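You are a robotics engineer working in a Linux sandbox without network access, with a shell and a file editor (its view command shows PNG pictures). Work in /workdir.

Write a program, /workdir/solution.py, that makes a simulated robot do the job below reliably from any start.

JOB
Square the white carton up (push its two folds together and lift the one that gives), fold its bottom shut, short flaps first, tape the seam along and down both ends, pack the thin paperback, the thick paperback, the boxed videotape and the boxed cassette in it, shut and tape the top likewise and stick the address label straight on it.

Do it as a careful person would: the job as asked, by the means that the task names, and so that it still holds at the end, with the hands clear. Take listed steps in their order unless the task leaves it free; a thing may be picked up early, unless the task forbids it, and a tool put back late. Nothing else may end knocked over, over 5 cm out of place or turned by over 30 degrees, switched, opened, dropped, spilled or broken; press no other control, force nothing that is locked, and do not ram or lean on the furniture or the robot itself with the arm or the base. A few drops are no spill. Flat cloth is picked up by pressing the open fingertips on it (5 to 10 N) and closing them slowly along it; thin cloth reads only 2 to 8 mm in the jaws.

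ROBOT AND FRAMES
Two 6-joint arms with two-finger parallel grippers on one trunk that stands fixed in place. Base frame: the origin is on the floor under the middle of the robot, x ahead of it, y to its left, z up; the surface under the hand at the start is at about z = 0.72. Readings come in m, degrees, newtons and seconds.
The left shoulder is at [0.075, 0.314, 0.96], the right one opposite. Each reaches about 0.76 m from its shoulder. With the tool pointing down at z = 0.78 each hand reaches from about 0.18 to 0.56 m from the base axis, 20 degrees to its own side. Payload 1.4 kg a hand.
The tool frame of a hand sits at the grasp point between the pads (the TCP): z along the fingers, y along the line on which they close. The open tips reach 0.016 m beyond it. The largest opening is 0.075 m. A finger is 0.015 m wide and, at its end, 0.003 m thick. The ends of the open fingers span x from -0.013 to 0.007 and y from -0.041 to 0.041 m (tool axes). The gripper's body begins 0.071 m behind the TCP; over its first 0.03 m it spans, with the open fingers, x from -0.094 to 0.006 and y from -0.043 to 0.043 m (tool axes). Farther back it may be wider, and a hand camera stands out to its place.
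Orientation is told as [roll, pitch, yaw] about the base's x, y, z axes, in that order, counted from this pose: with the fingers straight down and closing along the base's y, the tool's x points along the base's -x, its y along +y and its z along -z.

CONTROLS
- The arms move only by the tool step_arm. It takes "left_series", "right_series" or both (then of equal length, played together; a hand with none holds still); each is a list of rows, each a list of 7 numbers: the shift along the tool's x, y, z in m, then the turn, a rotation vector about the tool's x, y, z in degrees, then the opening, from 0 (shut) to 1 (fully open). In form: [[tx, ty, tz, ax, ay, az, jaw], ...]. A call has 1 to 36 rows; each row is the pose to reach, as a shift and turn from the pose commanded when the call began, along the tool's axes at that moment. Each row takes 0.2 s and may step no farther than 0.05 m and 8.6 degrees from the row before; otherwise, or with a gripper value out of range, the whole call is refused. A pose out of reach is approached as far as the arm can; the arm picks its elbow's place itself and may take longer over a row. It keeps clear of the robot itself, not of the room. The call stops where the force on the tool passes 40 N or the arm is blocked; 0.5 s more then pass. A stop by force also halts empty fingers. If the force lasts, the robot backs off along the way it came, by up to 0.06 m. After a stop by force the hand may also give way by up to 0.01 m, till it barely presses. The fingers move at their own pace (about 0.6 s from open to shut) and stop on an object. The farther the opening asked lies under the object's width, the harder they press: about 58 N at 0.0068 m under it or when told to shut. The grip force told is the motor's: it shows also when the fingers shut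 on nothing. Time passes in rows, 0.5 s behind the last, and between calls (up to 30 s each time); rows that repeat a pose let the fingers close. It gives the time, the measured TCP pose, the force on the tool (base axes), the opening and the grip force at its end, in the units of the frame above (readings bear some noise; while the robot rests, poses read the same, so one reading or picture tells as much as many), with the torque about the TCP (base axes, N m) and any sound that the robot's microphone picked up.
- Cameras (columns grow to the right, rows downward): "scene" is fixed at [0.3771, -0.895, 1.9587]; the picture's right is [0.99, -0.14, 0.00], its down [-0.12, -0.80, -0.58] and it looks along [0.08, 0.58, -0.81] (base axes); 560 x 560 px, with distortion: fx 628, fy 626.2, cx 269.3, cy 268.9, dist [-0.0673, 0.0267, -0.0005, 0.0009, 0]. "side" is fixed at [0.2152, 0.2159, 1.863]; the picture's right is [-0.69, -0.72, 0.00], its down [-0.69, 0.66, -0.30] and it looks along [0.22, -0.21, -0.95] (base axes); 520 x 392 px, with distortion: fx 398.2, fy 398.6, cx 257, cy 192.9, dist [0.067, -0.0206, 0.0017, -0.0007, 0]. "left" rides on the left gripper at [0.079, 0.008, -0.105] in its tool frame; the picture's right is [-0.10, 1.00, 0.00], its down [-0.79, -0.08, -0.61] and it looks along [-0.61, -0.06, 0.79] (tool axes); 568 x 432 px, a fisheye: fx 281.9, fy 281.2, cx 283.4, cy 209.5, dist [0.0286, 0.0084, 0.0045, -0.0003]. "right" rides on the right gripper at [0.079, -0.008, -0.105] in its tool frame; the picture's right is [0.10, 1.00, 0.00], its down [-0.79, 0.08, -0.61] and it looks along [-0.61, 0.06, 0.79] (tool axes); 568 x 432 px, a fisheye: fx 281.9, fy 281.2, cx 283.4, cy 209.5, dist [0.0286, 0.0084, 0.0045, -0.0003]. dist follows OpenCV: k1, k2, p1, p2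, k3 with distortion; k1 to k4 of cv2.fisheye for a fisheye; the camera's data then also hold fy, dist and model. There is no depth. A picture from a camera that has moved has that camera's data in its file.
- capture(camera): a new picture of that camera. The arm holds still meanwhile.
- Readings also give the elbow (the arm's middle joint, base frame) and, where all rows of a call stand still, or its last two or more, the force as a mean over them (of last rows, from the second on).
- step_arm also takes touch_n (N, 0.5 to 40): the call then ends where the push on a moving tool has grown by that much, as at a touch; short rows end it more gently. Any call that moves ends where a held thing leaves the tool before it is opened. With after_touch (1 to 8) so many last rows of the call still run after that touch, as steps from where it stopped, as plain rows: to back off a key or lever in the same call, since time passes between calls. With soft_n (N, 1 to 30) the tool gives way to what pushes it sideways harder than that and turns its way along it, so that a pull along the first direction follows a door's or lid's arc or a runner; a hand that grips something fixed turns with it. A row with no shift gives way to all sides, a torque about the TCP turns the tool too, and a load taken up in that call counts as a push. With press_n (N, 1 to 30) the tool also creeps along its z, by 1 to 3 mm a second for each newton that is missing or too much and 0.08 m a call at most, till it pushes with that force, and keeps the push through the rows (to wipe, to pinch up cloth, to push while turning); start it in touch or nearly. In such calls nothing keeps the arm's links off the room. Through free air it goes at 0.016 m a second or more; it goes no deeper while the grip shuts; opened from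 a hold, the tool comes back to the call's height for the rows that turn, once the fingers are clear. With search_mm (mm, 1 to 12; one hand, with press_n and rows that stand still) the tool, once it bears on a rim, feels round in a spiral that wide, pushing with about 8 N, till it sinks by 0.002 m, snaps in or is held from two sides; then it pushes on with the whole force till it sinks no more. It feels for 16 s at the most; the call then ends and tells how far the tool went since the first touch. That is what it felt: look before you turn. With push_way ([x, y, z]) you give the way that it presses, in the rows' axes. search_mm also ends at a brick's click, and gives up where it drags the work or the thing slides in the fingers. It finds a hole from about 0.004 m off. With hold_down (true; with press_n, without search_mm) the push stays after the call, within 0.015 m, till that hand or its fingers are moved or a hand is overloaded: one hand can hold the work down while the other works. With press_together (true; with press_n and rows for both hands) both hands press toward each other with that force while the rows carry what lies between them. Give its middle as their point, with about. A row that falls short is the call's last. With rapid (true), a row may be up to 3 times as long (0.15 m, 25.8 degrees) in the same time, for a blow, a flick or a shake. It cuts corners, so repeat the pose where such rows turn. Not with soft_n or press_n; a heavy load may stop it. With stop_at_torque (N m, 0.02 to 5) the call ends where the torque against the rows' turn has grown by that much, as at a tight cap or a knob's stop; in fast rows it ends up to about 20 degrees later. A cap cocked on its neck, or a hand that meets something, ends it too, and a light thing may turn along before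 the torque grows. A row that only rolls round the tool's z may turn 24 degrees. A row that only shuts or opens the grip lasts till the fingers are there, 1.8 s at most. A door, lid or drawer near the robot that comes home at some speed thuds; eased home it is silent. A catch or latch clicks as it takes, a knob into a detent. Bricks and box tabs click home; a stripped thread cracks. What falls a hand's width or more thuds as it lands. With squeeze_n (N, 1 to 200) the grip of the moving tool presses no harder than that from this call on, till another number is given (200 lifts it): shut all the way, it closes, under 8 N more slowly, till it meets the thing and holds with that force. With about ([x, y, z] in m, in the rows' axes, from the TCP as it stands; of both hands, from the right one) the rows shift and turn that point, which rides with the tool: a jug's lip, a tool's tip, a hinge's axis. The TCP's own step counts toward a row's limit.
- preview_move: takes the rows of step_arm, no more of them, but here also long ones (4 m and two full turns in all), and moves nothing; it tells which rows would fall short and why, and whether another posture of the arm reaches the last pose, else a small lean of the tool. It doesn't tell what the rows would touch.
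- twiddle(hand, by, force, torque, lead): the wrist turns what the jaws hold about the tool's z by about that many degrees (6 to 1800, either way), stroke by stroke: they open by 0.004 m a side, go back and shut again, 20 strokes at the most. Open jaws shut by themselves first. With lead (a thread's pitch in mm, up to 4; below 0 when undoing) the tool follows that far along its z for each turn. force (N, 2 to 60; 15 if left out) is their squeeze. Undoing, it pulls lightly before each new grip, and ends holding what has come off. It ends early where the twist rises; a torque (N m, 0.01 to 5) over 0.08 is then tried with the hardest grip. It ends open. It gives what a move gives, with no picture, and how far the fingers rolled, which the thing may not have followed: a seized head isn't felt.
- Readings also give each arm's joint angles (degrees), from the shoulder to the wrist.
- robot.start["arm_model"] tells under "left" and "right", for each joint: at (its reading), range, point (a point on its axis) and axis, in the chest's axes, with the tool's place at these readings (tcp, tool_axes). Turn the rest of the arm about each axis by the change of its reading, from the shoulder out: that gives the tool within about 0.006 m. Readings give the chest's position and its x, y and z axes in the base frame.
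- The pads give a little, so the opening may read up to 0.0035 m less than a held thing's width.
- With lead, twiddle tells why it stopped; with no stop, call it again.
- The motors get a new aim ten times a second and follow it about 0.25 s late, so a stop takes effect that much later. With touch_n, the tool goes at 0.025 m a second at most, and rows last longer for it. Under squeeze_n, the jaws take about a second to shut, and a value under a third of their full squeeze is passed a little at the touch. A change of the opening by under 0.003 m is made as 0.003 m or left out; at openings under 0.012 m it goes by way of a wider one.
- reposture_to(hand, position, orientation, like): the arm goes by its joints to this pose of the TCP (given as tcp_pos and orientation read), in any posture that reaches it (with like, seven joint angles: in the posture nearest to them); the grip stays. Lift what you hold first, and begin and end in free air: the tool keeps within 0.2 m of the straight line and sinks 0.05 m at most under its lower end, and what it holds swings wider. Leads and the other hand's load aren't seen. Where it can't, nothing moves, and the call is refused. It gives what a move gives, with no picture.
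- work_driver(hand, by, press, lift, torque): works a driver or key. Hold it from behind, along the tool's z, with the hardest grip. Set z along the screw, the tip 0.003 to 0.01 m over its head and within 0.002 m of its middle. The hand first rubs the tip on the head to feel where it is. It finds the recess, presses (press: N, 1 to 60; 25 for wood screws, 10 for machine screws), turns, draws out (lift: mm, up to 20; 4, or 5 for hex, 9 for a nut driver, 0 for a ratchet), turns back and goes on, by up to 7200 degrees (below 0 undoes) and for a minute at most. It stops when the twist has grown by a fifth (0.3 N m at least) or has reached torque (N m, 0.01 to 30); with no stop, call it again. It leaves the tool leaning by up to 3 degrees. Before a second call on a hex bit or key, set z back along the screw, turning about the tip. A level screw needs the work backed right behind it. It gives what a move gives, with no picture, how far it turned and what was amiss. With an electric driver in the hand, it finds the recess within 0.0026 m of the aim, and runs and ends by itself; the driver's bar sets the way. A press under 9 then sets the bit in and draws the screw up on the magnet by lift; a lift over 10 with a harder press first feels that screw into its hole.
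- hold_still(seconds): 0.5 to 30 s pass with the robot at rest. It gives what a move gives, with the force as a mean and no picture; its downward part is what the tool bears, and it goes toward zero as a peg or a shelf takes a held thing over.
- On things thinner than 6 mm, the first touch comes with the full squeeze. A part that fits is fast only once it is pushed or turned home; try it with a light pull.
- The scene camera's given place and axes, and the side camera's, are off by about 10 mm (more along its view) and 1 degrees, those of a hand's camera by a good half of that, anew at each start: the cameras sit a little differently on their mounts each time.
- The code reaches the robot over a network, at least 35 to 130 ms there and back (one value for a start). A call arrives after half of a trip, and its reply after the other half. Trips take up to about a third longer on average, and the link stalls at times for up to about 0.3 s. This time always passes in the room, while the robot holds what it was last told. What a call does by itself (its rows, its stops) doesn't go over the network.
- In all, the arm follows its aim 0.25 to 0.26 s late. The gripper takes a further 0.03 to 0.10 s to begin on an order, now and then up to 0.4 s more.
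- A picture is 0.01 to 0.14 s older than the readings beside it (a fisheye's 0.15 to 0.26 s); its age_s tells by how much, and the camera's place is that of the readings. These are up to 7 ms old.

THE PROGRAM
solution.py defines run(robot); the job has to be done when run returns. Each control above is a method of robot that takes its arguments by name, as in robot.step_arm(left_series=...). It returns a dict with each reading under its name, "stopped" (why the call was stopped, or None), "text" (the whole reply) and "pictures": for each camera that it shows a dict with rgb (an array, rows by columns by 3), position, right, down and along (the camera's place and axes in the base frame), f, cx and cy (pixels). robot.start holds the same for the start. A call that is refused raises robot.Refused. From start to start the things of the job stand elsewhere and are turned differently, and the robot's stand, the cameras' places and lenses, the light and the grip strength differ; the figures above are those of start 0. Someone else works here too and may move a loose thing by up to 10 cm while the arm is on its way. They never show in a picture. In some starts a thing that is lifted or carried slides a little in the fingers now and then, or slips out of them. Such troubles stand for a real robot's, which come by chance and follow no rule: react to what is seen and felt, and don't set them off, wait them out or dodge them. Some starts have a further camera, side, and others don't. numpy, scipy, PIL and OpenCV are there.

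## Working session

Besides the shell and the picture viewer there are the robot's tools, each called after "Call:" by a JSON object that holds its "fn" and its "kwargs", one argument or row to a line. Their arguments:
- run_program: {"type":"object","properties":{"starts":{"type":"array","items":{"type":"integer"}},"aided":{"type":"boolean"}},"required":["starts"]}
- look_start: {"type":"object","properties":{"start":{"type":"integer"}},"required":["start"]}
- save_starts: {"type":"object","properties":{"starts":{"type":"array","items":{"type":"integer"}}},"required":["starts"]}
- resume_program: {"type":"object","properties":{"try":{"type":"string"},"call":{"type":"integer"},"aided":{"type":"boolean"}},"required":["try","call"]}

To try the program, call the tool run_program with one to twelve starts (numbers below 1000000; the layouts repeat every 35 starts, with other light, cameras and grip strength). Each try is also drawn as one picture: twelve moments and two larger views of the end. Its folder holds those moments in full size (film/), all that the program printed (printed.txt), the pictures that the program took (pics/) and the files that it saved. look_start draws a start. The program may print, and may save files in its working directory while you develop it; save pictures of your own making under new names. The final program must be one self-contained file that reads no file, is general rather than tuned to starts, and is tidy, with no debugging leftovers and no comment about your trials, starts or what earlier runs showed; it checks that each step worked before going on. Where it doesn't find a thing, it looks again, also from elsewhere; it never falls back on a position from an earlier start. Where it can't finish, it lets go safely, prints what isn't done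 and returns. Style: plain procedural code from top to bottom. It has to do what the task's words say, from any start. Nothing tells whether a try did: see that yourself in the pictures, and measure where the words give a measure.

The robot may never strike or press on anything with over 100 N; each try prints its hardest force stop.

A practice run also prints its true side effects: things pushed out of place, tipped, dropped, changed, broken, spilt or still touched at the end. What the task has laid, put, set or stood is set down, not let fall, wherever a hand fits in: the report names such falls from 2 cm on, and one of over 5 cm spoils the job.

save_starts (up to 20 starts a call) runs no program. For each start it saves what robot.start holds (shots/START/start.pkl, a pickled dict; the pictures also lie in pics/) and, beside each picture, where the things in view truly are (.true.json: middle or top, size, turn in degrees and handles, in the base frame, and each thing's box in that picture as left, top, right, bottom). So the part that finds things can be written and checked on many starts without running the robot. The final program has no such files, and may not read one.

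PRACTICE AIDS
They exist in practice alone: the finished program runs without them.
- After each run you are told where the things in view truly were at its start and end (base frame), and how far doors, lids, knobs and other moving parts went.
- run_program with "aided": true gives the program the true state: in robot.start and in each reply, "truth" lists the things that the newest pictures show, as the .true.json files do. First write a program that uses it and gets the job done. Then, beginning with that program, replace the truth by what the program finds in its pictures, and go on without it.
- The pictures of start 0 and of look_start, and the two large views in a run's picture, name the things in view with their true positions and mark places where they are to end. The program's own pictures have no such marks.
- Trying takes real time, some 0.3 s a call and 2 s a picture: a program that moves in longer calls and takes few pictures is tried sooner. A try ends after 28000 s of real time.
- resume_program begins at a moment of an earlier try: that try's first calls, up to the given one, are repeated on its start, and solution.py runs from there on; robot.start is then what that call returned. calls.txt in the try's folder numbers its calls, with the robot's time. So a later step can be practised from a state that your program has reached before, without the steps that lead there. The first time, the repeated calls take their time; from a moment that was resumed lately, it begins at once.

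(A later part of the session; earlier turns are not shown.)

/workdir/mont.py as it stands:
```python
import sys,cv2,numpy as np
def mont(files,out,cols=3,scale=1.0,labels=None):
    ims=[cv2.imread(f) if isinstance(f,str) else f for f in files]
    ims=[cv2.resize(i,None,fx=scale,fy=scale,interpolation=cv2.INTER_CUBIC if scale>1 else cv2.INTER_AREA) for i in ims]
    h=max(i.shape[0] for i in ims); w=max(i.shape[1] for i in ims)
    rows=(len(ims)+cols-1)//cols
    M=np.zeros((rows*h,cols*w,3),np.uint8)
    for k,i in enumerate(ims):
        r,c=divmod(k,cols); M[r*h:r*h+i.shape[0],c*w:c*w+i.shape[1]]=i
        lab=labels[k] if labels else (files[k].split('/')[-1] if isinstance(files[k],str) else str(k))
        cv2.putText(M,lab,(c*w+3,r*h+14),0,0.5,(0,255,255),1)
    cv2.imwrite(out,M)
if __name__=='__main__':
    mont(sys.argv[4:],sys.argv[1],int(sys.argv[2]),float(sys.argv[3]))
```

```bash
cd /workdir && cat src/fold.py && cat src/tape.py
```

```text
# ---------------------------------------------------------------- folding an end shut

def rim_at(d=0.0, m=0.0, z=0.0):
    """A point told from the middle of the carton's upper rim, along and across the seam."""
    c = S["carton"]
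    return c["at"] + c["R"] @ vec(d, m, HIGH / 2 + z)


def on_flap(k, angle, up_by, off=0.0, clear=0.0):
    hinge, along, up, out = flap(S["carton"], k, angle)
    return hinge + up_by * up + (off if k in (0, 3) else -off) * along + (CARD + clear) * out


def pinch(k, angle, lean, off, up_by, jaw):
    """The way point at which the fingers straddle a flap, leaning in its plane toward the robot."""
    _, along, up, out = flap(S["carton"], k, angle)
    along = along if k in (0, 3) else -along
    return on_flap(k, angle, up_by, off, -CARD / 2), axes(-cosd(lean) * up - sind(lean) * along, x=cosd(lean) * along - sind(lean) * up), jaw


def tilted(yaw, along, across):
    """Tool axes that lean along and across the seam."""
    R = S["carton"]["R"]
    return axes(-R @ vec(math.tan(math.radians(along)), math.tan(math.radians(across)), 1), x=R @ rot(EZ, yaw) @ EX)


def short_pinch(k, angle, up_by=0.068, jaw=0.0):
    return pinch(k, angle, 32, -0.002, up_by, jaw)


def take_flap(h, k, ways, squeeze):
    """Pinches a flap; ways gives the way points before it and round it for the flap's angle."""
    for guess in (0, 35, 50, 15, 0):
        before, there = ways(S["carton"]["flaps"][0, k])
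        go(**{h: [before, there]}, step=0.02, rest=1)
        settle(times=k % 2, **{h: there})
        go(**{h: (None, None, 0)}, rest=2, squeeze_n=squeeze)
        log("   flap", k, S[h]["width"])
        if 0.001 < S[h]["width"] < 0.012:
            return S["carton"]["flaps"][0, k]
        go(**{h: [there] * 3 + [before]})
        S["carton"]["flaps"][0, k] = guess
        watch(*HANDS)
    raise Trouble("a flap is not gripped")


def crease_short(k):
    """The right hand bends a short flap in till it stays aslant, and keeps hold of it."""
    def ways(angle):
        return short_pinch(k, angle, 0.125, 0.6), short_pinch(k, angle, jaw=0.6)
    approach(right=ways(S["carton"]["flaps"][0, k])[0])
    angle = take_flap("right", k, ways, 40)
    go(right=[short_pinch(k, a) for a in (10, 20, 30, 40) if a > angle] + [short_pinch(k, 50)], rest=10)
    go(right=[short_pinch(k, a) for a in (37, 24)], rest=1)
    S["carton"]["flaps"][0, k] = 24


def crease_near_flap():
    bring(WORK)
    crease_short(0)
    go(right=[short_pinch(0, 24, jaw=0.3), short_pinch(0, 24, jaw=0.6), short_pinch(0, 24, 0.125, 0.6)])


def fold_short_flaps(depth):
    """Ends with the right hand's open fingertips holding both short flaps down by this depth."""
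    crease_short(2)
    watch("left"); check("creased 2")

    def push(angle, force, clear=0.0):
        way = finger(on_flap(0, angle, np.interp(angle, (30, 60, 100), (0.06, 0.056, 0.048)), 0, clear),
                     tilted(0, np.interp(angle, (30, 95), (42, 55)), 0), 0)
        return leaning("left", way, -force * flap(S["carton"], 0, angle)[3])

    def bear(force):
        return leaning("left", finger(on_flap(0, 106, 0.044), tilted(0, 74, 0), 0), -force * EZ, rim_at(0.105))
    travel("left", push(20, 0, 0.025))
    go(left=[push(*step) for step in ((25, 0), (40, 2), (55, 3.5), (70, 4.5), (85, 5.5), (100, 6))] + [bear(6), moved(bear(13), -0.004 * EZ)], step=0.012)
    watch(flaps=(100, 0, 24, 0)); check("bear", ["left"])

    def press(angle, lean, force, off=0.0, jaw=0.6):
        R, out = short_pinch(2, lean)[1], flap(S["carton"], 2, angle)[3]
        return leaning("right", finger(on_flap(2, angle, 0.056, off, 0.0023), R, jaw, np.sign(R[:, 1] @ flap(S["carton"], 2, lean)[3])), -force * out)
    go(right=[press(26, 24, 0, 0, jaw) for jaw in (0.2, 0.4, 0.6)] + [press(*step) for step in (
        (40, 24, 2), (55, 20, 3.5), (70, 14, 5, 0.005), (85, 7, 5, 0.01), (100, 0, 5, 0.012), (120, 0, 5, 0.012))], step=0.012, rest=15)
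    watch(flaps=(100, 0, 110, 0)); check("pressed", ["right"])
    go(right=[plug(-0.006, 0.6, -0.035), plug(-0.006, 0.8, -0.018), plug(-0.006, 1, -0.003), plug(-0.006, 1, -0.002, 0.025)], step=0.008)
    watch(); check("slid", ["right"])
    for _ in range(4):
        lack = (rim_at(-0.002) - finger_now("right")) @ S["carton"]["R"][:, 0]
        if abs(lack) > 0.002:
            go(right=(S["right"]["aim"][0] + np.clip(0.7 * lack, -0.004, 0.004) * S["carton"]["R"][:, 0],), step=0.003)
    go(right=moved(S["right"]["aim"] + (1,), (0.006 - depth) * EZ))
    go(left=[moved(bear(0), 0.02 * EZ), finger(rim_at(0.1, 0, 0.04), tilted(0, 55, 0), 0), finger(rim_at(0.16, 0, 0.05), tilted(0, 55, 0), 0)])
    watch(); check("plugged", ["right"])


def plug(z, jaw=1.0, d=0.0, m=0.018):
    return finger(rim_at(d, m, z), tilted(90, 0, 22), jaw)


def crease_long(k, plugged=False):
    """Bends a long flap over the short ones till it stays aslant; a right hand that holds these down draws out meanwhile."""
    lean = next((lean for lean in (76, 73, 70) if solve("left", *pinch(k, 78, lean, 0.104, 0.058, 0)[:2])[1] > 0), 67)

    def way(angle, jaw=0.0, off=0.104):
        return pinch(k, angle, lean, off, 0.058, jaw)
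    if not plugged:
        approach(left=way(S["carton"]["flaps"][0, k], 0.5, 0.17))
    angle = take_flap("left", k, lambda a: (way(a, 0.5, 0.17), way(a, 0.5)), 200)
    if plugged:
        reply, angle = go(left=[way(10), way(20)], rest=1), 20
        log("   bent", S["left"]["width"], S["left"]["force"])
        if reply["stopped"] or S["left"]["width"] > 0.006 or not watch(flaps=(100, 0, 100, 20)):
            go(left=[way(0), way(0, 0.5), way(0, 0.5), way(0, 0.5, 0.17)])
            go(right=[plug(0.01), plug(0.04, 0.5), plug(0.1, 0, 0, 0.048)])
            S["carton"]["flaps"][0] = 50, 0, 50, 0
            raise Again("a short flap has sprung up")
    go(left=[way(a) for a in (10, 20, 30, 40) if a > angle] + [way(54)])
    if plugged:
        go(right=[plug(0), plug(0.03, 0.5, 0, 0.024), plug(0.1, 0, 0, 0.048)])
        aside("right")
    go(left=[way(a) for a in (62, 70, 78)])
    log("   lean", lean); snap(); check("78", ["left"])
    note(S["robot"].hold_still(seconds=15))
    go(left=[way(a) for a in (66, 55, 44)] + [way(44, 0.4)] * 2 + [way(44, 0.4, 0.175)])
    S["carton"]["flaps"][0, [0, 2, k]] = 88, 88, 40
    put_carton(S["carton"])


def fold_three_flaps(depth):
    bring(WORK, 0.03, 7); check("creased 0")
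    fold_short_flaps(depth)
    crease_long(3, True)


def crease_last_flap():
    bring(TAPING, 0.04, 8, room_to_tape)
    S["carton"]["flaps"][0, 1] = 0
    crease_long(1)


def crease_long_flaps():
    """Creases the long flaps till both lean in so far that one open hand spans the gap."""
    for least in (34, 33, 31, 29):
        bring(TAPING, 0.04, 8, room_to_tape); check("creased")
        k = min((1, 3), key=lambda k: S["carton"]["flaps"][0, k])
        if S["carton"]["flaps"][0, k] > least:
            return
        crease_long(k)
    raise Trouble("a long flap doesn't stay bent")


def hold_shut():
    crease_long_flaps()
    approach(left=on_both(44, 0 * EZ, 0.055, 0.15))
    go(left=on_both(44, 0 * EZ, 0.055))
    reach_to("left", on_both(44, 0 * EZ, 0.02), 1)
    go(left=[on_both(angle, -force * EZ) for angle, force in ((44, 0), (55, 4), (66, 9), (78, 14), (90, 18))], step=0.012)
    watch("right", flaps=(90, 88, 90, 88)); check("held", ["left"])
    _, across, height = (finger_now("left") - rim_at()) @ S["carton"]["R"]
    if abs(across) > 0.006 or height > 0.012:
        go(left=[on_both(44, 0 * EZ), on_both(44, 0 * EZ, 0.055)])
        S["carton"]["flaps"][0, 1::2] = 40
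        raise Again("the long flaps are not both held down")


def on_both(angle, force, above=0.0, d=0.05):
    """The left hand with a fingertip on each long flap."""
    jaw = min(1.0, (0.0768 - 0.053 * sind(angle)) / 0.04)
    return leaning("left", finger(rim_at(d, 0, 0.053 * cosd(angle) + 0.003 + above), tilted(0, 60, 0), jaw), force)


# ---------------------------------------------------------------- taping

ON_WALL, ON_TOP = LONG / 2 + CARD + 0.012, CARD + 0.012


def gun_way(d, z, slant, grip=None):
    """The way point that puts the roller's middle at a point by the rim; the handle leans by slant along the seam."""
    (seam, _, up), grip = S["carton"]["R"].T, grip or S["grip"]
    x, y = -up * cosd(slant) - seam * sind(slant), -seam * cosd(slant) + up * sind(slant)
    R = np.column_stack([x, y, np.cross(x, y)])
    return rim_at(d, 0, z) + R @ (grip[0] - ROLLER), R @ grip[1], 0.0


def roller_now():
    hand, c = S["right"], S["carton"]
    return (hand["p"] + hand["R"] @ S["grip"][1].T @ (ROLLER - S["grip"][0]) - rim_at()) @ c["R"]


def roll(*steps, hold=(), step=0.008):
    """Leads the roller through steps (d, z, slant, push along the seam, push upward), and tells what was heard.
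    What the roller then lacks is added to later steps, unless that would lessen their push."""
    R, ways = S["carton"]["R"], []
    for d, z, slant, along, up in steps:
        push = vec(along, 0, up)
        ways.append(leaning("right", moved(gun_way(d, z, slant), R @ (S["trim"] * (S["trim"] * push >= 0))), R @ push, rim_at(d, 0, z)))
    reply = go(right=ways, left=list(hold) or S["hold"], step=step, turn=6, rest=1)
    S["hold"] = (S["hold"], *hold)[-1]
    see_gun()
    if reply["stopped"]:
        S["trim"] = 0.5 * S["trim"]
    else:
        lack = (vec(d, 0, z) - roller_now()) * (along == 0, 1, up == 0)
        S["trim"] = np.clip(S["trim"] + np.clip(0.7 * lack, -0.008, 0.008), -0.02, 0.02)
    report(steps[-1])
    return reply["text"].partition("heard:")[2]


def side_hold(force, above=0.0, jaw=0.0):
    """The left hand bearing on the far long flap, clear of the gun's track."""
    R = axes(S["carton"]["R"] @ rot(EZ, 150) @ vec(sind(68), 0, -cosd(68)), x=-EZ) @ rot(EZ, -79)
    return leaning("left", finger(rim_at(0.085, -0.062, CARD + above), R, jaw), force)


def room_to_tape():
    """The least room that the right arm with the gun would have in its joints, and to the left arm."""
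    hold, gun, least = arm_balls("left", *side_hold(-14 * EZ)), gun_load(*TAPING_GRIP), 1.0
    for point in ((-0.175, -0.045, -59), (0.14, -0.014, 56), (ON_WALL, -0.055, 56)):
        p, R, _ = gun_way(*point, TAPING_GRIP)
        balls = np.vstack([arm_balls("right", p, R, 0.3), np.c_[p + gun[:, :3] @ R.T, gun[:, 3]]])
        least = min(least, solve("right", p, R)[1] / 700, between(hold, balls))
    return least


def fetch_gun():
    """Brings the gun to the carton's far end; if it slides or tips in the fingers on the way, it is laid down and taken anew."""
    def held_well():
        see_gun()
        at, R = S["grip"]
        return abs(at[0] - TAPING_GRIP[0][0]) < 0.013 and np.linalg.norm(rotvec(R @ TAPING_GRIP[1].T)) < 10
    for _ in range(4):
        take_gun(TAPING_GRIP)
        go(right=over_gun(S["gun"], S["grip"], 0.1), step=0.02, rest=1)
        if held_well():
            travel("right", gun_way(-0.175, -0.045, -59), rest=1)
            if held_well():
                return
        park_held_gun()
    raise Trouble("the tape gun doesn't stay in the fingers")


def tape_far_end():
    seam = S["carton"]["R"][:, 0]
    S["trim"], S["hold"] = np.zeros(3), on_both(90, -18 * EZ)
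    roll((-0.145, -0.055, -59, 0, 0))
    for push in (4, 6, 8):
        roll((-ON_WALL, -0.055, -59, 0, 0), (-ON_WALL, -0.055, -59, push, 0), hold=[S["hold"], on_both(90, -18 * EZ + (1 - push) * seam)])
        if "rip" in roll((-ON_WALL, -0.025, -59, push, 0)):
            break
        roll((-ON_WALL - 0.004, -0.025, -59, 0, 0), (-ON_WALL - 0.004, -0.055, -59, 0, 0), hold=[on_both(90, -18 * EZ)])
    roll((-ON_WALL, 0.003, -58, push - 1, 0))
    roll((-0.135, 0.008, -56, 0, 0), (-0.13, 0.03, -40, 0, 0), (-0.102, 0.033, 0, 0, 0), hold=[on_both(90, -18 * EZ)], step=0.015)


def tape_along():
    """Rolls along the seam; half way, the left hand moves from the seam to the side."""
    for d in (-0.1, -0.092, -0.084):
        roll((d, 0.033, 0, 0, 0), (d, ON_TOP, 0, 0, 0), (d, ON_TOP, 0, 0, -5))
        if roller_now()[0] > -0.112:
            break
        roll((-0.125, 0.035, 0, 0, 0))
    for d in (-0.07, -0.03, 0.015):
        roll((d, ON_TOP, 3, 0, -6))
    go(left=[on_both(90, 0 * EZ, 0.01, 0.085), on_both(90, 0 * EZ, 0.035, 0.13)])
    travel("left", side_hold(0 * EZ, 0.035))
    S["hold"] = side_hold(-14 * EZ)
    go(left=[side_hold(0 * EZ, 0.004), S["hold"]], step=0.012, rest=1)
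    watch(); check("hold", ["left"]); mark("hold")
    for d, slant, push in ((0.06, 12, 6), (0.11, 20, 4.5)):
        roll((d, ON_TOP, slant, 0, -push))


def tape_near_end():
    """Rolls down the near end, and tips the gun till its blade cuts the tape."""
    roll((0.112, 0.028, 24, 0, 0), (0.138, 0.022, 42, 0, 0), (0.14, -0.014, 56, 0, 0), step=0.015)
    roll((ON_WALL, -0.014, 56, 0, 0), (ON_WALL, -0.014, 56, -4, 0), hold=[S["hold"], side_hold(-14 * EZ + 2.5 * S["carton"]["R"][:, 0])])
    for z in (-0.035, -0.055):
        roll((ON_WALL, z, 56, -4, 0))
    for slant in (28, 20, 12):
        heard = roll((ON_WALL, -0.055, slant + 16, -3, 0), (ON_WALL, -0.055, slant, -3, 0))
        heard += roll((0.145, -0.055, slant, 0, 0), hold=[side_hold(-14 * EZ)])
        if "snap" in heard:
            break
    roll((0.15, -0.045, 30, 0, 0), (0.145, 0.04, 20, 0, 0), (-0.04, 0.08, 0, 0, 0), step=0.02)
    free = side_hold(0 * EZ, 0.012, 0.1)
    go(left=[side_hold(0 * EZ, 0.004), free, moved(free, 0.03 * (EZ - 2 * free[1][:, 2]))], step=0.015)


def brown(cams, points, out):
    """The part of some points on a face of the carton, of those in view, at which tape shows; None if they are hidden."""
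    shown = seen = np.zeros(len(points), bool)
    across = vec(-0.05, 0, 0.05)[:, None] * S["carton"]["R"][:, 1]
    for cam in cams:
        values, clear = sample(cam, paint(cam, "warm"), project(cam, points[:, None] + across))
        clear = clear.all(1) & (unit(cam["at"] - points[0]) @ out > 0.2)
        shown, seen = shown | clear & (values[:, 1] - values[:, ::2].min(1) > 0.3), seen | clear
    return shown.sum() / seen.sum() if seen.mean() > 0.5 else None


def tape_shows():
    """Whether the pictures show tape along the seam and down both ends; a hand goes to look at an end that is hidden."""
    seam, _, up = S["carton"]["R"].T
    parts = [brown(S["cams"], np.array([rim_at(d, 0, CARD) for d in np.linspace(-0.1, 0.1, 21)]), up)]
    for side, h, sideways in ((-1, "right", 58), (1, "left", 0)):
        points = np.array([rim_at(side * (LONG / 2 + CARD), 0, z) for z in np.linspace(-0.036, -0.008, 8)])
        parts.append(brown(S["cams"], points, side * seam))
        if parts[-1] is None:
            parts[-1] = brown([view(h, points[0], sideways, 0.26)], points, side * seam)
            aside(h)
    log("   brown", parts)
    return all(part is None or part > 0.7 for part in parts)


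def tape_seam():
    """Lays one strip up the far end, along the seam and down the near end."""
    park_gun(); mark("parked")
    hold_shut(); mark("held")
    fetch_gun()
    tape_far_end()
    S["heard"] = ""
    tape_along()
    torn = "snap" in S["heard"]
    tape_near_end()
    park_held_gun()
    locate(); check("off")
    if torn or S["carton"]["flaps"][0, 1::2].min() < 70 or not tape_shows():
        raise Again("the tape doesn't lie along the seam and down both ends")
```

```bash
cd /workdir && cat src/base.py src/move.py
```

```text
import functools
import math
import re
import numpy as np
import cv2
from scipy.spatial.transform import Rotation

HANDS = ("left", "right")
DOWN = np.diag([-1.0, 1.0, -1.0])
EX, EY, EZ = np.eye(3)
TABLE = 0.72
FINGER_END = np.array([0, 0, 0.016])
S = {}


class Trouble(Exception):
    """A step that can't be done."""


class Again(Trouble):
    """A step that has to be begun anew."""


class Dropped(Again):
    """A thing has slipped out of the fingers."""


def vec(*a):
    return np.array(a, float)


def unit(v):
    v = np.asarray(v, float)
    return v / np.linalg.norm(v)


def sind(a):
    return math.sin(math.radians(a))


def cosd(a):
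    return math.cos(math.radians(a))


def heading(v):
    return math.degrees(math.atan2(v[1], v[0]))


def wrapped(angle, period=360):
    return (angle + period / 2) % period - period / 2


def rot(axis, deg):
    return turned(unit(axis) * deg)


def rotvec(R):
    return np.degrees(Rotation.from_matrix(R).as_rotvec())


def turned(degrees):
    """The rotation that a rotation vector stands for."""
    return cv2.Rodrigues(np.radians(degrees))[0]


def square(M):
    """The rotation nearest to M."""
    U, _, V = np.linalg.svd(M)
    return U @ V


def axes(z, x=None, y=None):
    """Tool axes from the fingers' direction and a wish for the tool's x or y."""
    z = unit(z)
    if x is not None:
        y = unit(np.cross(z, x))
    else:
        y = unit(np.asarray(y, float) - z * np.dot(y, z))
    return np.column_stack([np.cross(y, z), y, z])


# ---------------------------------------------------------------- arm model

JOINTS = [0, 1, 3, 4, 5, 6]
UPRIGHT = vec(0, 0, 90, 0, 90, 0)
SOFT = np.degrees(1 / vec(250, 320, 300, 17, 14, 8))    # degrees by which a motor yields to 1 N m
FLEX = vec(0.07, 0.05, 0.08, 0.28, 0.7, 0.8)            # degrees by which a link then bends, unseen by the motor


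def chain(points, dirs, angles, p, R):
    """Turns a tool pose and the joints themselves about the joints, from the shoulder out."""
    T, t, new_points, new_dirs = np.eye(3), np.zeros(3), [], []
    for a, c, d in zip(dirs, points, np.radians(angles)):
        new_points.append(T @ c + t)
        new_dirs.append(T @ a)
        J = cv2.Rodrigues(a * d)[0]
        t = t + T @ (c - J @ c)
        T = T @ J
    return T @ p + t, T @ R, np.array(new_points), np.array(new_dirs)


def load_arms(start):
    chest, A = np.array(start["chest position"]), np.array(start["chest axes"]).T
    for h in HANDS:
        m = start["arm_model"][h]
        rest = chain(chest + np.array(m["point"])[JOINTS] @ A.T, [unit(A @ m["axis"][j]) for j in JOINTS],
                     UPRIGHT - np.array(m["at"])[JOINTS], chest + A @ m["tcp"], square(A @ np.array(m["tool_axes"]).T))
        S[h] = dict(rest=rest, shoulder=rest[2][0], range=np.array(m["range"])[JOINTS], offset=np.zeros(6),
                    base=(np.zeros(3), np.eye(3)))


def forward(h, q):
    """TCP, tool axes, joint points and joint axes at the joint angles q."""
    p, R, points, dirs = S[h]["rest"]
    p, R, points, dirs = chain(points, dirs, q - UPRIGHT, p, R)
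    t, T = S[h]["base"]
    return T @ p + t, T @ R, points @ T.T + t, dirs @ T.T


def solve(h, p, R):
    """Joint angles for poses, and the least room (degrees) left to a joint's limit; below 0 if out of reach."""
    tcp, R0, pts, dirs = S[h]["rest"]
    t, T = S[h]["base"]
    p, R = (p - t) @ T, T.T @ R
    side = dirs[0, 2]
    wrist = vec(pts[4, 0], pts[4, 1], pts[5, 2])
    W = p + R @ (R0.T @ (wrist - tcp)) - pts[0]
    psi = np.arctan2(W[..., 1], W[..., 0])
    M = R @ R0.T
    c, s = np.cos(psi)[..., None], np.sin(psi)[..., None]
    r0, r1, r2 = c * M[..., 0, :] + s * M[..., 1, :], c * M[..., 1, :] - s * M[..., 0, :], M[..., 2, :]
    pitch, yaw = np.arctan2(-r2[..., 0], r0[..., 0]), np.arcsin(np.clip(r1[..., 0], -1, 1))
    roll = np.arctan2(-r1[..., 2], r1[..., 1])
    link = wrist[0] - pts[3, 0]
    x = np.hypot(W[..., 0], W[..., 1]) - link * np.cos(pitch) - (pts[1, 0] - pts[0, 0])
    z = W[..., 2] + link * np.sin(pitch) - (pts[1, 2] - pts[0, 2])
    upper, fore = pts[2, 2] - pts[1, 2], (pts[3] - pts[2])[[0, 2]]
    lower = np.linalg.norm(fore)
    cos = (x * x + z * z - upper ** 2 - lower ** 2) / (2 * upper * lower)
    bend = np.arccos(np.clip(cos, -1, 1))
    q2 = np.arctan2(x, z) - np.arctan2(lower * np.sin(bend), upper + lower * np.cos(bend))
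    q3 = bend + math.atan2(fore[1], fore[0])
    q = np.degrees(np.stack([side * psi, q2, q3, pitch - q2 - q3 + math.pi / 2, math.pi / 2 - side * yaw, side * roll], -1))
    low, high = S[h]["range"].T + S[h]["offset"]
    room = np.minimum(np.minimum(q - low, high - q).min(-1), np.degrees(bend) - 20)
    return q, np.where(cos > 1, -20 - 100 * (cos - 1), room)


def droop(h, q):
    """Degrees by which the links bend under their own weight."""
    p, R, points, dirs = forward(h, q)
    torque = np.zeros(6)
    for k, weight, at in ((2, 10, points[1:3].mean(0)), (3, 9, points[2:4].mean(0)), (4, 4, points[4]), (5, 4, points[5]),
                          (6, 7, p + R @ vec(-0.03, 0, -0.09))):
        torque[:k] -= weight * (dirs[:k, 0] * (at[1] - points[:k, 1]) - dirs[:k, 1] * (at[0] - points[:k, 0]))
    return FLEX * torque


def give(h, q, force, at):
    """Degrees by which the joints give way while the hand pushes with a force at a point."""
    _, _, points, dirs = forward(h, q)
    return np.cross(dirs, at - points) @ force * (SOFT + FLEX)


# ---------------------------------------------------------------- room for a hand

def line(a, b, n, radius):
    t = np.arange(n)[:, None] / (n - 1)
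    return np.append(a, radius) * (1 - t) + np.append(b, radius) * t


@functools.lru_cache(None)
def hand_balls(jaw):
    """Balls (x, y, z, radius) in the tool frame that outline the fingers and the palm."""
    w, parts = jaw * 0.0375, []
    for s in (-1, 1):
        for x0, x1, x2 in ((0.007, 0.007, 0.005), (0.001, -0.013, -0.035), (-0.005, -0.033, -0.075)):
            parts += [line((x0, s * (w + 0.0023), 0.016), (x1, s * (w + 0.009), -0.014), 4, 0),
                      line((x1, s * (w + 0.009), -0.014), (x2, s * (w + 0.028), -0.06), 5, 0),
                      line((x0, s * w, 0.016), (x2, s * w, -0.06), 5, 0)]
    return np.vstack(parts + [line((-0.088, y, -0.08), (-0.008, y, -0.08), 5, 0.016) for y in (-0.03, 0, 0.03)])


WRIST = np.vstack([line((-0.044, 0, -0.11), (-0.044, 0, -0.19), 4, 0.032), line((0, 0, -0.124), (0.07, 0, -0.122), 6, 0.007),
                   [(0.086, 0, -0.118, 0.022)]])


def arm_balls(h, p, R, jaw, q=None):
    """Balls in the base frame that outline the hand, what it holds, and last the wrist and the arm."""
    balls = np.vstack([hand_balls(round(jaw, 1))] + S[h]["load"] + [WRIST])
    _, _, points, dirs = forward(h, solve(h, p, R)[0] if q is None else q)
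    wrist, up = p + R @ vec(-0.044, 0, -0.166), dirs[4] * S[h]["rest"][3][4, 2]
    return np.vstack([np.c_[p + balls[:, :3] @ R.T, balls[:, 3]], line(wrist + 0.05 * up, wrist + 0.08 * up, 2, 0.045),
                      line(points[3], wrist + 0.06 * up, 3, 0.04), line(points[2], points[3], 7, 0.042),
                      line(points[1], points[2], 7, 0.042)])


def box(centre, size, R=np.eye(3)):
    return np.asarray(centre, float), np.asarray(size, float) / 2, R


def gap(balls, boxes):
    """The least distance from balls to boxes; below 0 where they overlap."""
    if not boxes:
        return 1.0
    centre, half, R = (np.array(part) for part in zip(*boxes))
    q = np.abs((balls[:, :3] - centre[:, None]) @ R) - half[:, None]
    return (np.sqrt((np.maximum(q, 0) ** 2).sum(2)) + np.minimum(q.max(2), 0) - balls[:, 3]).min()


def between(a, b):
    """The least distance between two sets of balls."""
    return (np.linalg.norm(a[:, None, :3] - b[None, :, :3], axis=2) - a[:, None, 3] - b[None, :, 3]).min()


# ---------------------------------------------------------------- moving

def note(r):
    """Keeps a reply, and where the hands truly are."""
    S["last"], S["heard"] = r, S.get("heard", "") + r["text"].partition("heard:")[2]
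    for h in HANDS:
        m = S[h]
        m["read"] = np.array(r[h + "_joint angles"])[JOINTS]
        m["width"], m["force"] = r[h + "_width"], np.array(r[h + "_wrist_force"])
        m["lag"] = m.get("sent", m["read"]) - m["read"]
        place(h)
    return r


def place(h):
    m = S[h]
    m["q"] = m["read"] + m["offset"] + droop(h, m["read"]) - FLEX / SOFT * m["lag"]
    m["p"], m["R"] = forward(h, m["q"])[:2]


def stay(h):
    """Follows the robot when it makes the pose that it has reached its command."""
    m = S[h]
    m["sent"] = m["read"]
    m["aim"] = forward(h, m["read"] + m["offset"] + droop(h, m["read"]))[:2]


def renew(h):
    """Makes the pose that a hand has reached its command, so that the command is known again."""
    r = S["last"]
    try:
        r = S["robot"].reposture_to(hand=h, position=r[h + "_tcp_pos"], orientation=r[h + "_orientation"], like=r[h + "_joint angles"])
    except S["robot"].Refused:
        return
    stay(h)
    note(r)
    S[h]["unsure"] = False


def begin(robot):
    S["robot"] = robot
    S["room"] = {"table": [box((0.6, 0, TABLE - 0.05), (0.75, 2, 0.1))], "trunk": [box((-0.035, 0, 0.665), (0.41, 0.92, 0.41))]}
    S["fixed"] = [name for name in robot.start["pictures"] if name not in HANDS]
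    S.update({name: {} for name in S["fixed"]})
    load_arms(robot.start)
    note(robot.start)
    for h in HANDS:
        stay(h)
        S[h].update(jaw=min(1.0, S[h]["width"] / 0.075), load=[], weight=None, unsure=False)


def blend(a, b, t):
    return a[0] + t * (b[0] - a[0]), a[1] @ Rotation.from_rotvec(t * Rotation.from_matrix(a[1].T @ b[1]).as_rotvec()).as_matrix()


def within_reach(h, p, R, margin=4.0):
    """The axes R, rolled and pitched as little as needed for the arm to reach p."""
    q, room = solve(h, p, R)
    if room >= margin:
        return R
    low, high = S[h]["range"][5] + S[h]["offset"][5]
    q[5] = np.clip(q[5], low + margin, high - margin)
    R = forward(h, q)[1]
    pitches = np.arange(-70, 71)
    across = unit(np.cross(EZ, p - S[h]["shoulder"]))
    choices = Rotation.from_rotvec(np.radians(pitches)[:, None] * across).as_matrix() @ R
    return choices[np.argmax(np.minimum(solve(h, p, choices)[1], margin) - 0.1 * np.abs(pitches))]


def play(tracks, **options):
    """Runs rows of true (position, axes, jaw) for one or both hands."""
    for k in range(0, len(next(iter(tracks.values()))), 36):
        series, before = {}, {h: dict(S[h]) for h in tracks}
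        for h, track in tracks.items():
            m = S[h]
            p0, R0 = forward(h, m["sent"])[:2]
            series[h + "_series"] = []
            for p, R, m["jaw"] in track[k:k + 36]:
                q = solve(h, p, R)[0]
                m["sent"], m["aim"] = q - m["offset"] - droop(h, q), (p, R)
                if m["weight"]:
                    m["sent"] = m["sent"] + give(h, q, m["weight"][0] * EZ, p + R @ m["weight"][1])
                p, R = forward(h, m["sent"])[:2]
                series[h + "_series"].append(np.r_[R0.T @ (p - p0), rotvec(R0.T @ R), m["jaw"]].tolist())
        try:
            r = S["robot"].step_arm(**series, **options)
        except S["robot"].Refused:
            for h in tracks:
                S[h].update(before[h])
            raise Again("a pose is beyond an arm")
        if not r["stopped"] and "out of reach" in r["text"]:
            r["stopped"] = "out of reach"
        for h in (HANDS if "passed its limit" in r["stopped"] else tracks) if r["stopped"] else ():
            S[h]["read"] = np.array(r[h + "_joint angles"])[JOINTS]
            stay(h)
        note(r)
        for h in HANDS:
            S[h]["unsure"] |= bool(r["stopped"]) and "passed its limit" not in r["stopped"]
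            if S[h]["load"] and (S[h]["width"] < 0.008 or f"({h} hand): the held thing left" in (r["stopped"] or "")):
                S[h].update(load=[], weight=None)
                raise Dropped(f"the {h} hand lost what it held")
        if r["stopped"]:
            done = k + int(re.search(r"row (\d+)|$", r["stopped"])[1] or 36)
            if "left the tool" in r["stopped"] and done < len(track):
                return go(**{h: track[done:] for h, track in tracks.items()}, **options)
            break
    return r


def rows(ways, step, turn):
    """Cuts lists of way points, one list for each hand, into rows that are short enough."""
    now = {h: (*S[h]["aim"], S[h]["jaw"]) for h in ways}
    tracks = {h: [] for h in ways}
    for k in range(max(len(w) for w in ways.values())):
        to = {}
        for h, w in ways.items():
            given = (tuple(w[k]) + (None, None))[:3] if k < len(w) else (None, None, None)
            to[h] = tuple(old if new is None else new for old, new in zip(now[h], given))
        n = max(max(1, math.ceil(np.linalg.norm(to[h][0] - now[h][0]) / step - 1e-6),
                    math.ceil(np.linalg.norm(rotvec(now[h][1].T @ to[h][1])) / turn - 1e-6)) for h in ways)
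        for h in ways:
            tracks[h] += [(*blend(now[h], to[h], (i + 1) / n), to[h][2]) for i in range(n)]
        now = to
    return tracks


def go(left=None, right=None, step=0.03, turn=7.0, rest=0, **options):
    """Moves through lists of way points (position, axes, jaw); None keeps a part as it is."""
    ways = {h: w if isinstance(w, list) else [w] for h, w in (("left", left), ("right", right)) if w is not None}
    tracks = {h: [(p, within_reach(h, p, R), jaw) for p, R, jaw in track] for h, track in rows(ways, step, turn).items()}
    return play({h: track + track[-1:] * rest for h, track in rows(tracks, 0.047, 8.1).items()}, **options)


def other(h):
    return HANDS[1 - HANDS.index(h)]


def obstacles(*without):
    return [b for name, boxes in S["room"].items() if name not in without for b in boxes]


def route(h, goal, margin=0.025):
    """Way points to a pose along straight lines of the joints, with a detour where something is in the way."""
    jaw, boxes = max(S[h]["jaw"], goal[2]), obstacles()
    fellow = arm_balls(other(h), *S[other(h)]["aim"], S[other(h)]["jaw"])[::2]

    def clearance(q):
        balls = arm_balls(h, *forward(h, q)[:2], jaw, q)
        return min(gap(balls, boxes), between(balls[::2], fellow) - 0.02)

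    def joints(p, R, up=0.0, back=0.0):
        p = p + up * EZ + back * unit((S[h]["shoulder"] - p) * vec(1, 1, 0))
        low, high = S[h]["range"].T + S[h]["offset"]
        return np.clip(solve(h, p, within_reach(h, p, R, 8))[0], low + 5, high - 5)

    a, b = S[h]["aim"], (goal[0], within_reach(h, *goal[:2]))
    qa, qb = solve(h, *a)[0], solve(h, *b)[0]
    ca, cb = min(margin, clearance(qa)), min(margin, clearance(qb))
    detours = [[]]
    for up, back in ((0.04, 0), (0.08, 0), (0.08, 0.06), (0.13, 0.03), (0.13, 0.1), (0.2, 0.06), (0.2, 0.14), (0.27, 0.1)):
        ua, ub = joints(*a, up, back * 0.5), joints(*b, up, back * 0.5)
        detours += [[ub], [ua], [ua, ub], [ua, joints(*blend(a, b, 0.5), up * 1.3, back), ub]]
    best = (-1.0, None)
    for via in detours:
        stops = [qa] + via + [qb]
        path = np.vstack([np.linspace(p, q, 2 + int(np.abs(q - p).max() / 5))[1:] for p, q in zip(stops, stops[1:])])
        worst = 0.0
        for i in np.random.default_rng(0).permutation(len(path)):
            need = min(margin, ca + 0.0006 * np.abs(path[i] - qa).max(), cb + 0.0006 * np.abs(path[i] - qb).max())
            worst = min(worst, clearance(path[i]) - need)
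            if worst < best[0]:
                break
        if worst > best[0]:
            best = (worst, path)
        if worst > -0.002:
            break
    return [forward(h, q)[:2] + (goal[2],) for q in best[1][:-1]] + [b + (goal[2],)]


def travel(h, goal, **options):
    return go(**{h: route(h, goal)}, step=0.045, turn=8.0, **options)


def finger(p, R, jaw, side=0):
    """The way point that puts the outer corner of one finger's end (side 1 or -1), or the point between both, at p."""
    return np.asarray(p) - R @ vec(0.001, side * (jaw * 0.0375 + 0.0023), 0.016), R, jaw


def finger_now(h, side=0):
    return S[h]["p"] + S[h]["R"] @ vec(0.001, side * (S[h]["width"] / 2 + 0.0023), 0.016)


def moved(way, shift, jaw=None):
    return way[0] + shift, way[1], way[2] if jaw is None else jaw


def ease(h, ways, *without):
    """How well a hand can take way points: the least of its room in the joints (3 mm a degree) and its gap to things."""
    least, boxes = 1.0, obstacles(*without)
    for p, R, jaw in ways:
        q, room = solve(h, p, R)
        if room < 0:
            return room / 1000
        least = min(least, room / 300, gap(arm_balls(h, p, R, jaw, q), boxes))
    return least


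def leaning(h, way, force, at=None):
    """The way point to command so that the hand stays at `way` while it pushes with `force` at the point `at`."""
    p, R = way[:2]
    q = solve(h, p, within_reach(h, p, R))[0]
    p0, R0 = forward(h, q)[:2]
    p1, R1 = forward(h, q + give(h, q, force, p + R @ FINGER_END if at is None else at))[:2]
    return (p + p1 - p0, R1 @ R0.T @ R) + tuple(way[2:])


def settle(most=0.025, times=2, **ways):
    """Commands beyond way points by what the soft arms lack, till the fingertips are there; after overshooting, by less."""
    lacked, gain = dict.fromkeys(ways, np.zeros(3)), dict.fromkeys(ways, 0.9)
    for _ in range(times):
        moves = {}
        for h, (p, R, jaw) in ways.items():
            lack = p + R @ FINGER_END - S[h]["p"] - S[h]["R"] @ FINGER_END
            gain[h] *= 0.5 if lack @ lacked[h] < -0.4 * lacked[h] @ lacked[h] else 1
            beyond, lacked[h] = S[h]["aim"][0] + gain[h] * lack - p, lack
            if np.linalg.norm(lack) > 0.0025:
                moves[h] = (p + beyond * min(1.0, most / np.linalg.norm(beyond)), S[h]["aim"][1], jaw)
        if not moves or S["last"]["stopped"]:
            return
        go(**moves, step=0.003)


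def reach_to(h, way, times=3, step=0.015):
    """Goes to a way point from near by, commanding beyond it by what the hand lacks."""
    m = S[h]
    lack = m["aim"][0] - m["p"] + (m["aim"][1] - m["R"]) @ FINGER_END
    go(**{h: moved(way, lack * vec(0.8, 0.8, 0))}, step=step, rest=1)
    settle(times=times, **{h: way})


def let_go(h, jaw, *shifts):
    """Opens a hand where it is, and draws it away."""
    S[h].update(load=[], weight=None)
    p, R = S[h]["aim"]
    go(**{h: [(p, R)] + [(p, R, jaw)] * 3 + [(p + shift,) for shift in shifts]}, step=0.02)


def withdraw():
    """Lets the hands go slack and lifts them off whatever they touch."""
    for h in HANDS:
        go(**{h: (S[h]["p"], S[h]["R"])}, step=0.02)
        if not S[h]["load"]:
            let_go(h, min(1.0, S[h]["width"] / 0.075 + 0.25), 0.03 * (EZ - S[h]["R"][:, 2]))


def search(merit, starts, spread, tries=120):
    """The numbers near one of the starts that have the most merit, and that merit."""
    dice = np.random.default_rng(1)
    best = sorted(((merit(vec(*x)), vec(*x)) for x in starts), key=lambda b: -b[0])[:3]
    for k in range(tries):
        i = k % len(best) if k < 0.6 * tries else int(np.argmax([b[0] for b in best]))
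        x = best[i][1] + dice.normal(size=len(spread)) * spread * (1.1 - k / tries) * (dice.random(len(spread)) < 0.7)
        best[i] = max(best[i], (merit(x), x), key=lambda b: b[0])
    return max(best, key=lambda b: b[0])[::-1]
```

```bash
cd /workdir && cat sub.py mk.sh exp/room94.py exp/plugfit.py; cat dev.py
```

```text
def sub(f,a,b,n=1):
    f='/workdir/'+(f if '/' in f else 'src/'+f+'.py')
    s=open(f).read(); assert s.count(a)>=1,(f,a); assert n==0 or s.count(a)==1,(f,a,s.count(a)); open(f,'w').write(s.replace(a,b))
def between_(f,a,b,new):
    f='/workdir/'+(f if '/' in f else 'src/'+f+'.py')
    s=open(f).read(); i=s.index(a); j=s.index(b,i+1) if b else len(s); open(f,'w').write(s[:i]+new+s[j:])
#!/bin/bash
# usage: [RES="run:call run:call"] mk.sh exp/file.py   (sources listed in src/ORDER)
f=$1; shift
cat $(sed 's#.*#src/&.py#' src/ORDER) src/dbg.py > solution.py
if [ -n "$RES" ]; then python3 - >> solution.py <<P
import pickle,glob,base64,zlib
out=[]
for item in "$RES".split():
    run,call=item.split(':')
    d=(glob.glob('runs/'+run) or glob.glob('runs/'+run+'_*'))[0]; best=None
    with open(d+'/states.pkl','rb') as f:
        while True:
            try: n,st=pickle.load(f)
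            except EOFError: break
            if n==int(call) and not best: best=(n,st)
    assert best, item
    out.append(best)
print('_RESUME = "%s"'%base64.b64encode(zlib.compress(pickle.dumps(out))).decode())
P
fi
cat $f >> solution.py
python3 -c "import ast;ast.parse(open('solution.py').read())"
exec(open('/workdir/dev.py').read())
def log(*a): print(*a)
st=states('116_start94'); S.update(st[min(k for k in st if k>=234)])
c=S['carton']; print(c['at'],heading(c['R'][:,0]),{k:S[k] for k in ('gun','board','label')},S['edge'], list(S['room']))
def room(x,y,az):
    S['carton']=upright(x,y,az,c); return room_to_tape()
for az in (125,130,135,140,145):
    print('az',az)
    for x in (0.40,0.42,0.44,0.46):
        print('  x',x,' '.join(f"{1000*room(x,y,az):4.0f}" for y in (-0.07,-0.05,-0.03,-0.01,0.01,0.03)), ' | carry ease R',' '.join(f"{1000*ease('right',[end_grip('right',(36,40,0),upright(x,y,az,c),0.02)],'carton'):4.0f}" for y in (-0.07,-0.05,-0.03,-0.01,0.01,0.03)),' L',' '.join(f"{1000*ease('left',[end_grip('left',(36,40,0),upright(x,y,az,c),0.02)],'carton'):4.0f}" for y in (-0.05,-0.01,0.03)))
S['carton']=c
w=end_grip('right',(36,40,0),upright(0.435,-0.04,135,c),0.02); q,r=solve('right',*w[:2]); print(q,r)
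for n,b in S['room'].items(): print(n,round(gap(arm_balls('right',*w,q),b),4))
print(S['room'].get('behind'))
exec(open('/workdir/dev.py').read())
def mine(p):
    R, t = S.get("frame", (np.eye(2), 0)); return np.r_[R @ np.array(p[:2]) + t, p[2]]
def derr(c,T):
    t=T.get('white carton left wall') if T.get('white carton left wall',{}).get('fresh') else T.get('white carton right wall')
    if not t or not t['fresh']: return np.nan
    w=mine(t['centre']); k=0 if (w-c['at'])@c['R'][:,0]>0 else 2
    mid,_,o=wall(c,k); return 1000*(mid+o*CARD/2-w)@c['R'][:,0]
CASES=[]
for run in sorted(sum([glob.glob(f'/workdir/runs/{p}_*') for p in ('106','110','116')],[])):
    L=open(run+'/log.txt').read().split('\n'); seq=[]
    for l in L:
        m=re.match(r'\s+\[(creased 2|bear|pressed|slid|plugged)\] t=\S+ n=(\d+)',l)
        if m:
            seq.append((m[1],int(m[2])))
            if m[1]=='plugged': CASES.append((run.split('/')[-1],seq[-5:])); seq=[]
def load(run,n,tag):
    C=looks(run,n-2,n)
    C=[c for c in C if c['name'] in c['state']['fixed'] or (tag=='creased 2' and c['n']==n)]
    nfix=len(C[0]['state']['fixed'])+(tag=='creased 2')
    return C[-nfix:]
if __name__=='__main__':
    V={'now':lambda top:{}, 'rigid':lambda top:dict(shear=0.2 if top else 3), 'tight':lambda top:dict(shear=0.2 if top else 2,shift=0.005,turn=2,reaches=(10,6,4,3))}
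    res={}
    for run,seq in CASES[int(sys.argv[1])::2]:
        data=[(tag,load(run,n,tag)) for tag,n in seq]
        st=data[0][1][0]['state']; S.update(st); top=int(st['carton']['flaps'][1].max()>45)
        out=f"{run} {'BT'[top]} {len(st['fixed'])}"
        for name,v in V.items():
            c=dict(st['carton'])
            if top and name!='now': c['shear']=90
            es=[]
            for tag,C in data:
                c['flaps']=C[0]['state']['carton']['flaps'].copy()
                new=fit_carton(C,c,**v(top))
                if new['seen']>0.5: c=new
                es.append(derr(c,C[-1]['truth']))
            out+=f" | {name} "+" ".join(f"{e:3.0f}" for e in es)
            res.setdefault((name,top),[]).append(es)
        print(out,flush=True)
    pickle.dump(res,open(f'/tmp/plug{sys.argv[1]}.pkl','wb'))
import pickle,glob,sys,json,time
for _n in open('/workdir/src/ORDER').read().split(): exec(compile(open(f'/workdir/src/{_n}.py').read(),f'/workdir/src/{_n}.py','exec'))
np.set_printoptions(precision=4, suppress=True, linewidth=200)
sys.path.insert(0,'/workdir')
from mont import mont
def start(s): return pickle.load(open(f'/workdir/shots/{s}/start.pkl','rb'))
def rundir(run=None):
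    if not run: return sorted(glob.glob('/workdir/runs/*'))[-1]
    return (glob.glob('/workdir/runs/'+run) or glob.glob('/workdir/runs/'+run+'_*'))[0]
def looks(run=None,lo=0,hi=99999):
    out=[]
    for f in sorted(glob.glob(rundir(run)+'/look_*.pkl')):
        if lo<=int(f.split('_')[-2])<=hi:
            d=pickle.load(open(f,'rb')); c=d['cam']; c.update(rgb=cv2.imdecode(c['rgb'],1),truth=d['truth'],n=d['n'],state=d['state']); out.append(c)
    return out
def states(run=None):
    out={}
    with open(rundir(run)+'/states.pkl','rb') as f:
        while True:
            try: n,t=pickle.load(f); out.setdefault(n,t)
            except EOFError: return out
def bgr(i): return np.ascontiguousarray(i[...,::-1])
def true_things(s):
    out={}
    for f in sorted(glob.glob(f'/workdir/shots/{s}/pics/*.true.json')):
        for t in json.load(open(f))['things']: out[t['name']]=t
    return out
def sheet(ims,cols,name='a',scale=1):
    ims=list(ims); ims+=[0*ims[0]]*(-len(ims)%cols)
    im=np.vstack([np.hstack(ims[k:k+cols]) for k in range(0,len(ims),cols)])
    cv2.imwrite(f'/workdir/v/{name}.png',cv2.resize(im,None,fx=scale,fy=scale,interpolation=cv2.INTER_AREA if scale<1 else cv2.INTER_CUBIC))
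load_arms(start(9))
for _h in HANDS: S[_h].update(load=[],weight=None)
def surveys(*runs):
    DS=pickle.load(open('/workdir/old/survey060.pkl','rb')) if not runs else {}
    for d in sorted(sum([glob.glob(f'/workdir/runs/{r}_*/survey.pkl') for r in runs or ['*']],[])):
        run=d.split('/')[-2]; s=int(run.split('start')[1])
        if s in DS: continue
        C=looks(run)[:18]
        for c,(a,R) in zip(C,pickle.load(open(d,'rb'))): c['at'],c['R']=a,R
        DS[s]=C
    for C in DS.values():
        for c in C: c.setdefault('name',c.get('hand'))
    return DS
LAYOUTS=pickle.load(open('/workdir/old/layouts.pkl','rb'))
def draw(cam,c,kind=None):
    im=bgr(cam['rgb']).copy() if kind is None else cv2.cvtColor(np.uint8(card_paint(cam)*255),cv2.COLOR_GRAY2BGR)
    im[cam['hidden']>0]//=2
    w,n=outline(cam,c); px=project(cam,rims(c).reshape(-1,3))
    for p in px[w]: cv2.circle(im,(int(p[0]*16),int(p[1]*16)),16,(0,0,255),-1,shift=4)
    return im

def setup(s):
    """room from the truth of a layout"""
    S.clear(); load_arms(start(s)); T=LAYOUTS[s]
    S["room"]={"table": [box((0.6, 0, TABLE - 0.05), (0.75, 2, 0.1))], "trunk": [box((-0.035, 0, 0.665), (0.41, 0.92, 0.41))]}
    flat=lambda p: vec(p[0],p[1],TABLE)
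    l=T['address label']; lab=(flat(l['centre']),(l['yaw']+180)%180-90); put('label',lab)
    put('board',(beside(lab,0.065,0.068),lab[1])); put('gun',(beside(S['board'],-0.094,0.053),lab[1]+2))
    a,b=vec(*T['thin paperback']['centre']),vec(*T['boxed cassette']['centre']); rack=(flat((a+b)/2),math.degrees(math.atan2(*(b-a)[1::-1]))-90); put('rack',rack)
    for n,i in ITEMS.items(): put(n,(beside(rack,0,i['slot']),rack[1]))
    if 'white carton' in T:
        c=T['white carton']; put_carton(lying(vec(*c['centre'])+rot(EZ,c['yaw'])@vec(0.075,0,0),c['yaw'],2))
    else:
        w=T.get('white carton left wall') or T['white carton back wall']; ax=w['axis']; yaw=math.degrees(math.atan2(ax[1],ax[0]))+90
        put_carton(lying(vec(*w['centre'])+rot(EZ,yaw)@vec(0.11 if 'left' in w['name'] else -0.075,0,0),yaw,2))
    S['edge']=0.29
    for h in HANDS: S[h]['mount']=(vec(0.079,0,-0.105),np.eye(3)); S[h].update(load=[],weight=None)
def plan_view(extra=(),size=380):
    im=np.full((size*3//5,size,3),255,np.uint8); k=size/1.3
    pt=lambda p:(int((0.65-p[1])*k),int((0.9-p[0])*k))
    for col,boxes in [((150,150,150),obstacles('table','carton')),((0,160,0),S['room'].get('carton',[]))]+list(extra):
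        for c,h,R in boxes:
            P=c+(np.array(list(np.ndindex(2,2,2)))*2-1)*h@R.T
            cv2.polylines(im,[cv2.convexHull(np.array([pt(p) for p in P]))],True,col,1)
    return im
def crop(c,p,r,size=256):
    u,v=project(c,p).astype(int); im=cv2.copyMakeBorder(bgr(c['rgb']),400,400,400,400,0)
    return cv2.resize(im[v+400-r:v+400+r,u+400-r:u+400+r],(size,size),interpolation=cv2.INTER_CUBIC)
def marks(run):
    import re
    return [(m[1],int(m[2])) for m in re.finditer(r'#### mark (.*) call (\d+)',open(rundir(run)+'/log.txt').read())]
def runs(prefix): return sorted((d.split('/')[-1] for d in glob.glob(f'/workdir/runs/{prefix}_*')),key=lambda r:int(r.split('start')[1]))
def tag(im,text): cv2.putText(im,text,(3,14),0,0.5,(0,255,255),1); return im
```

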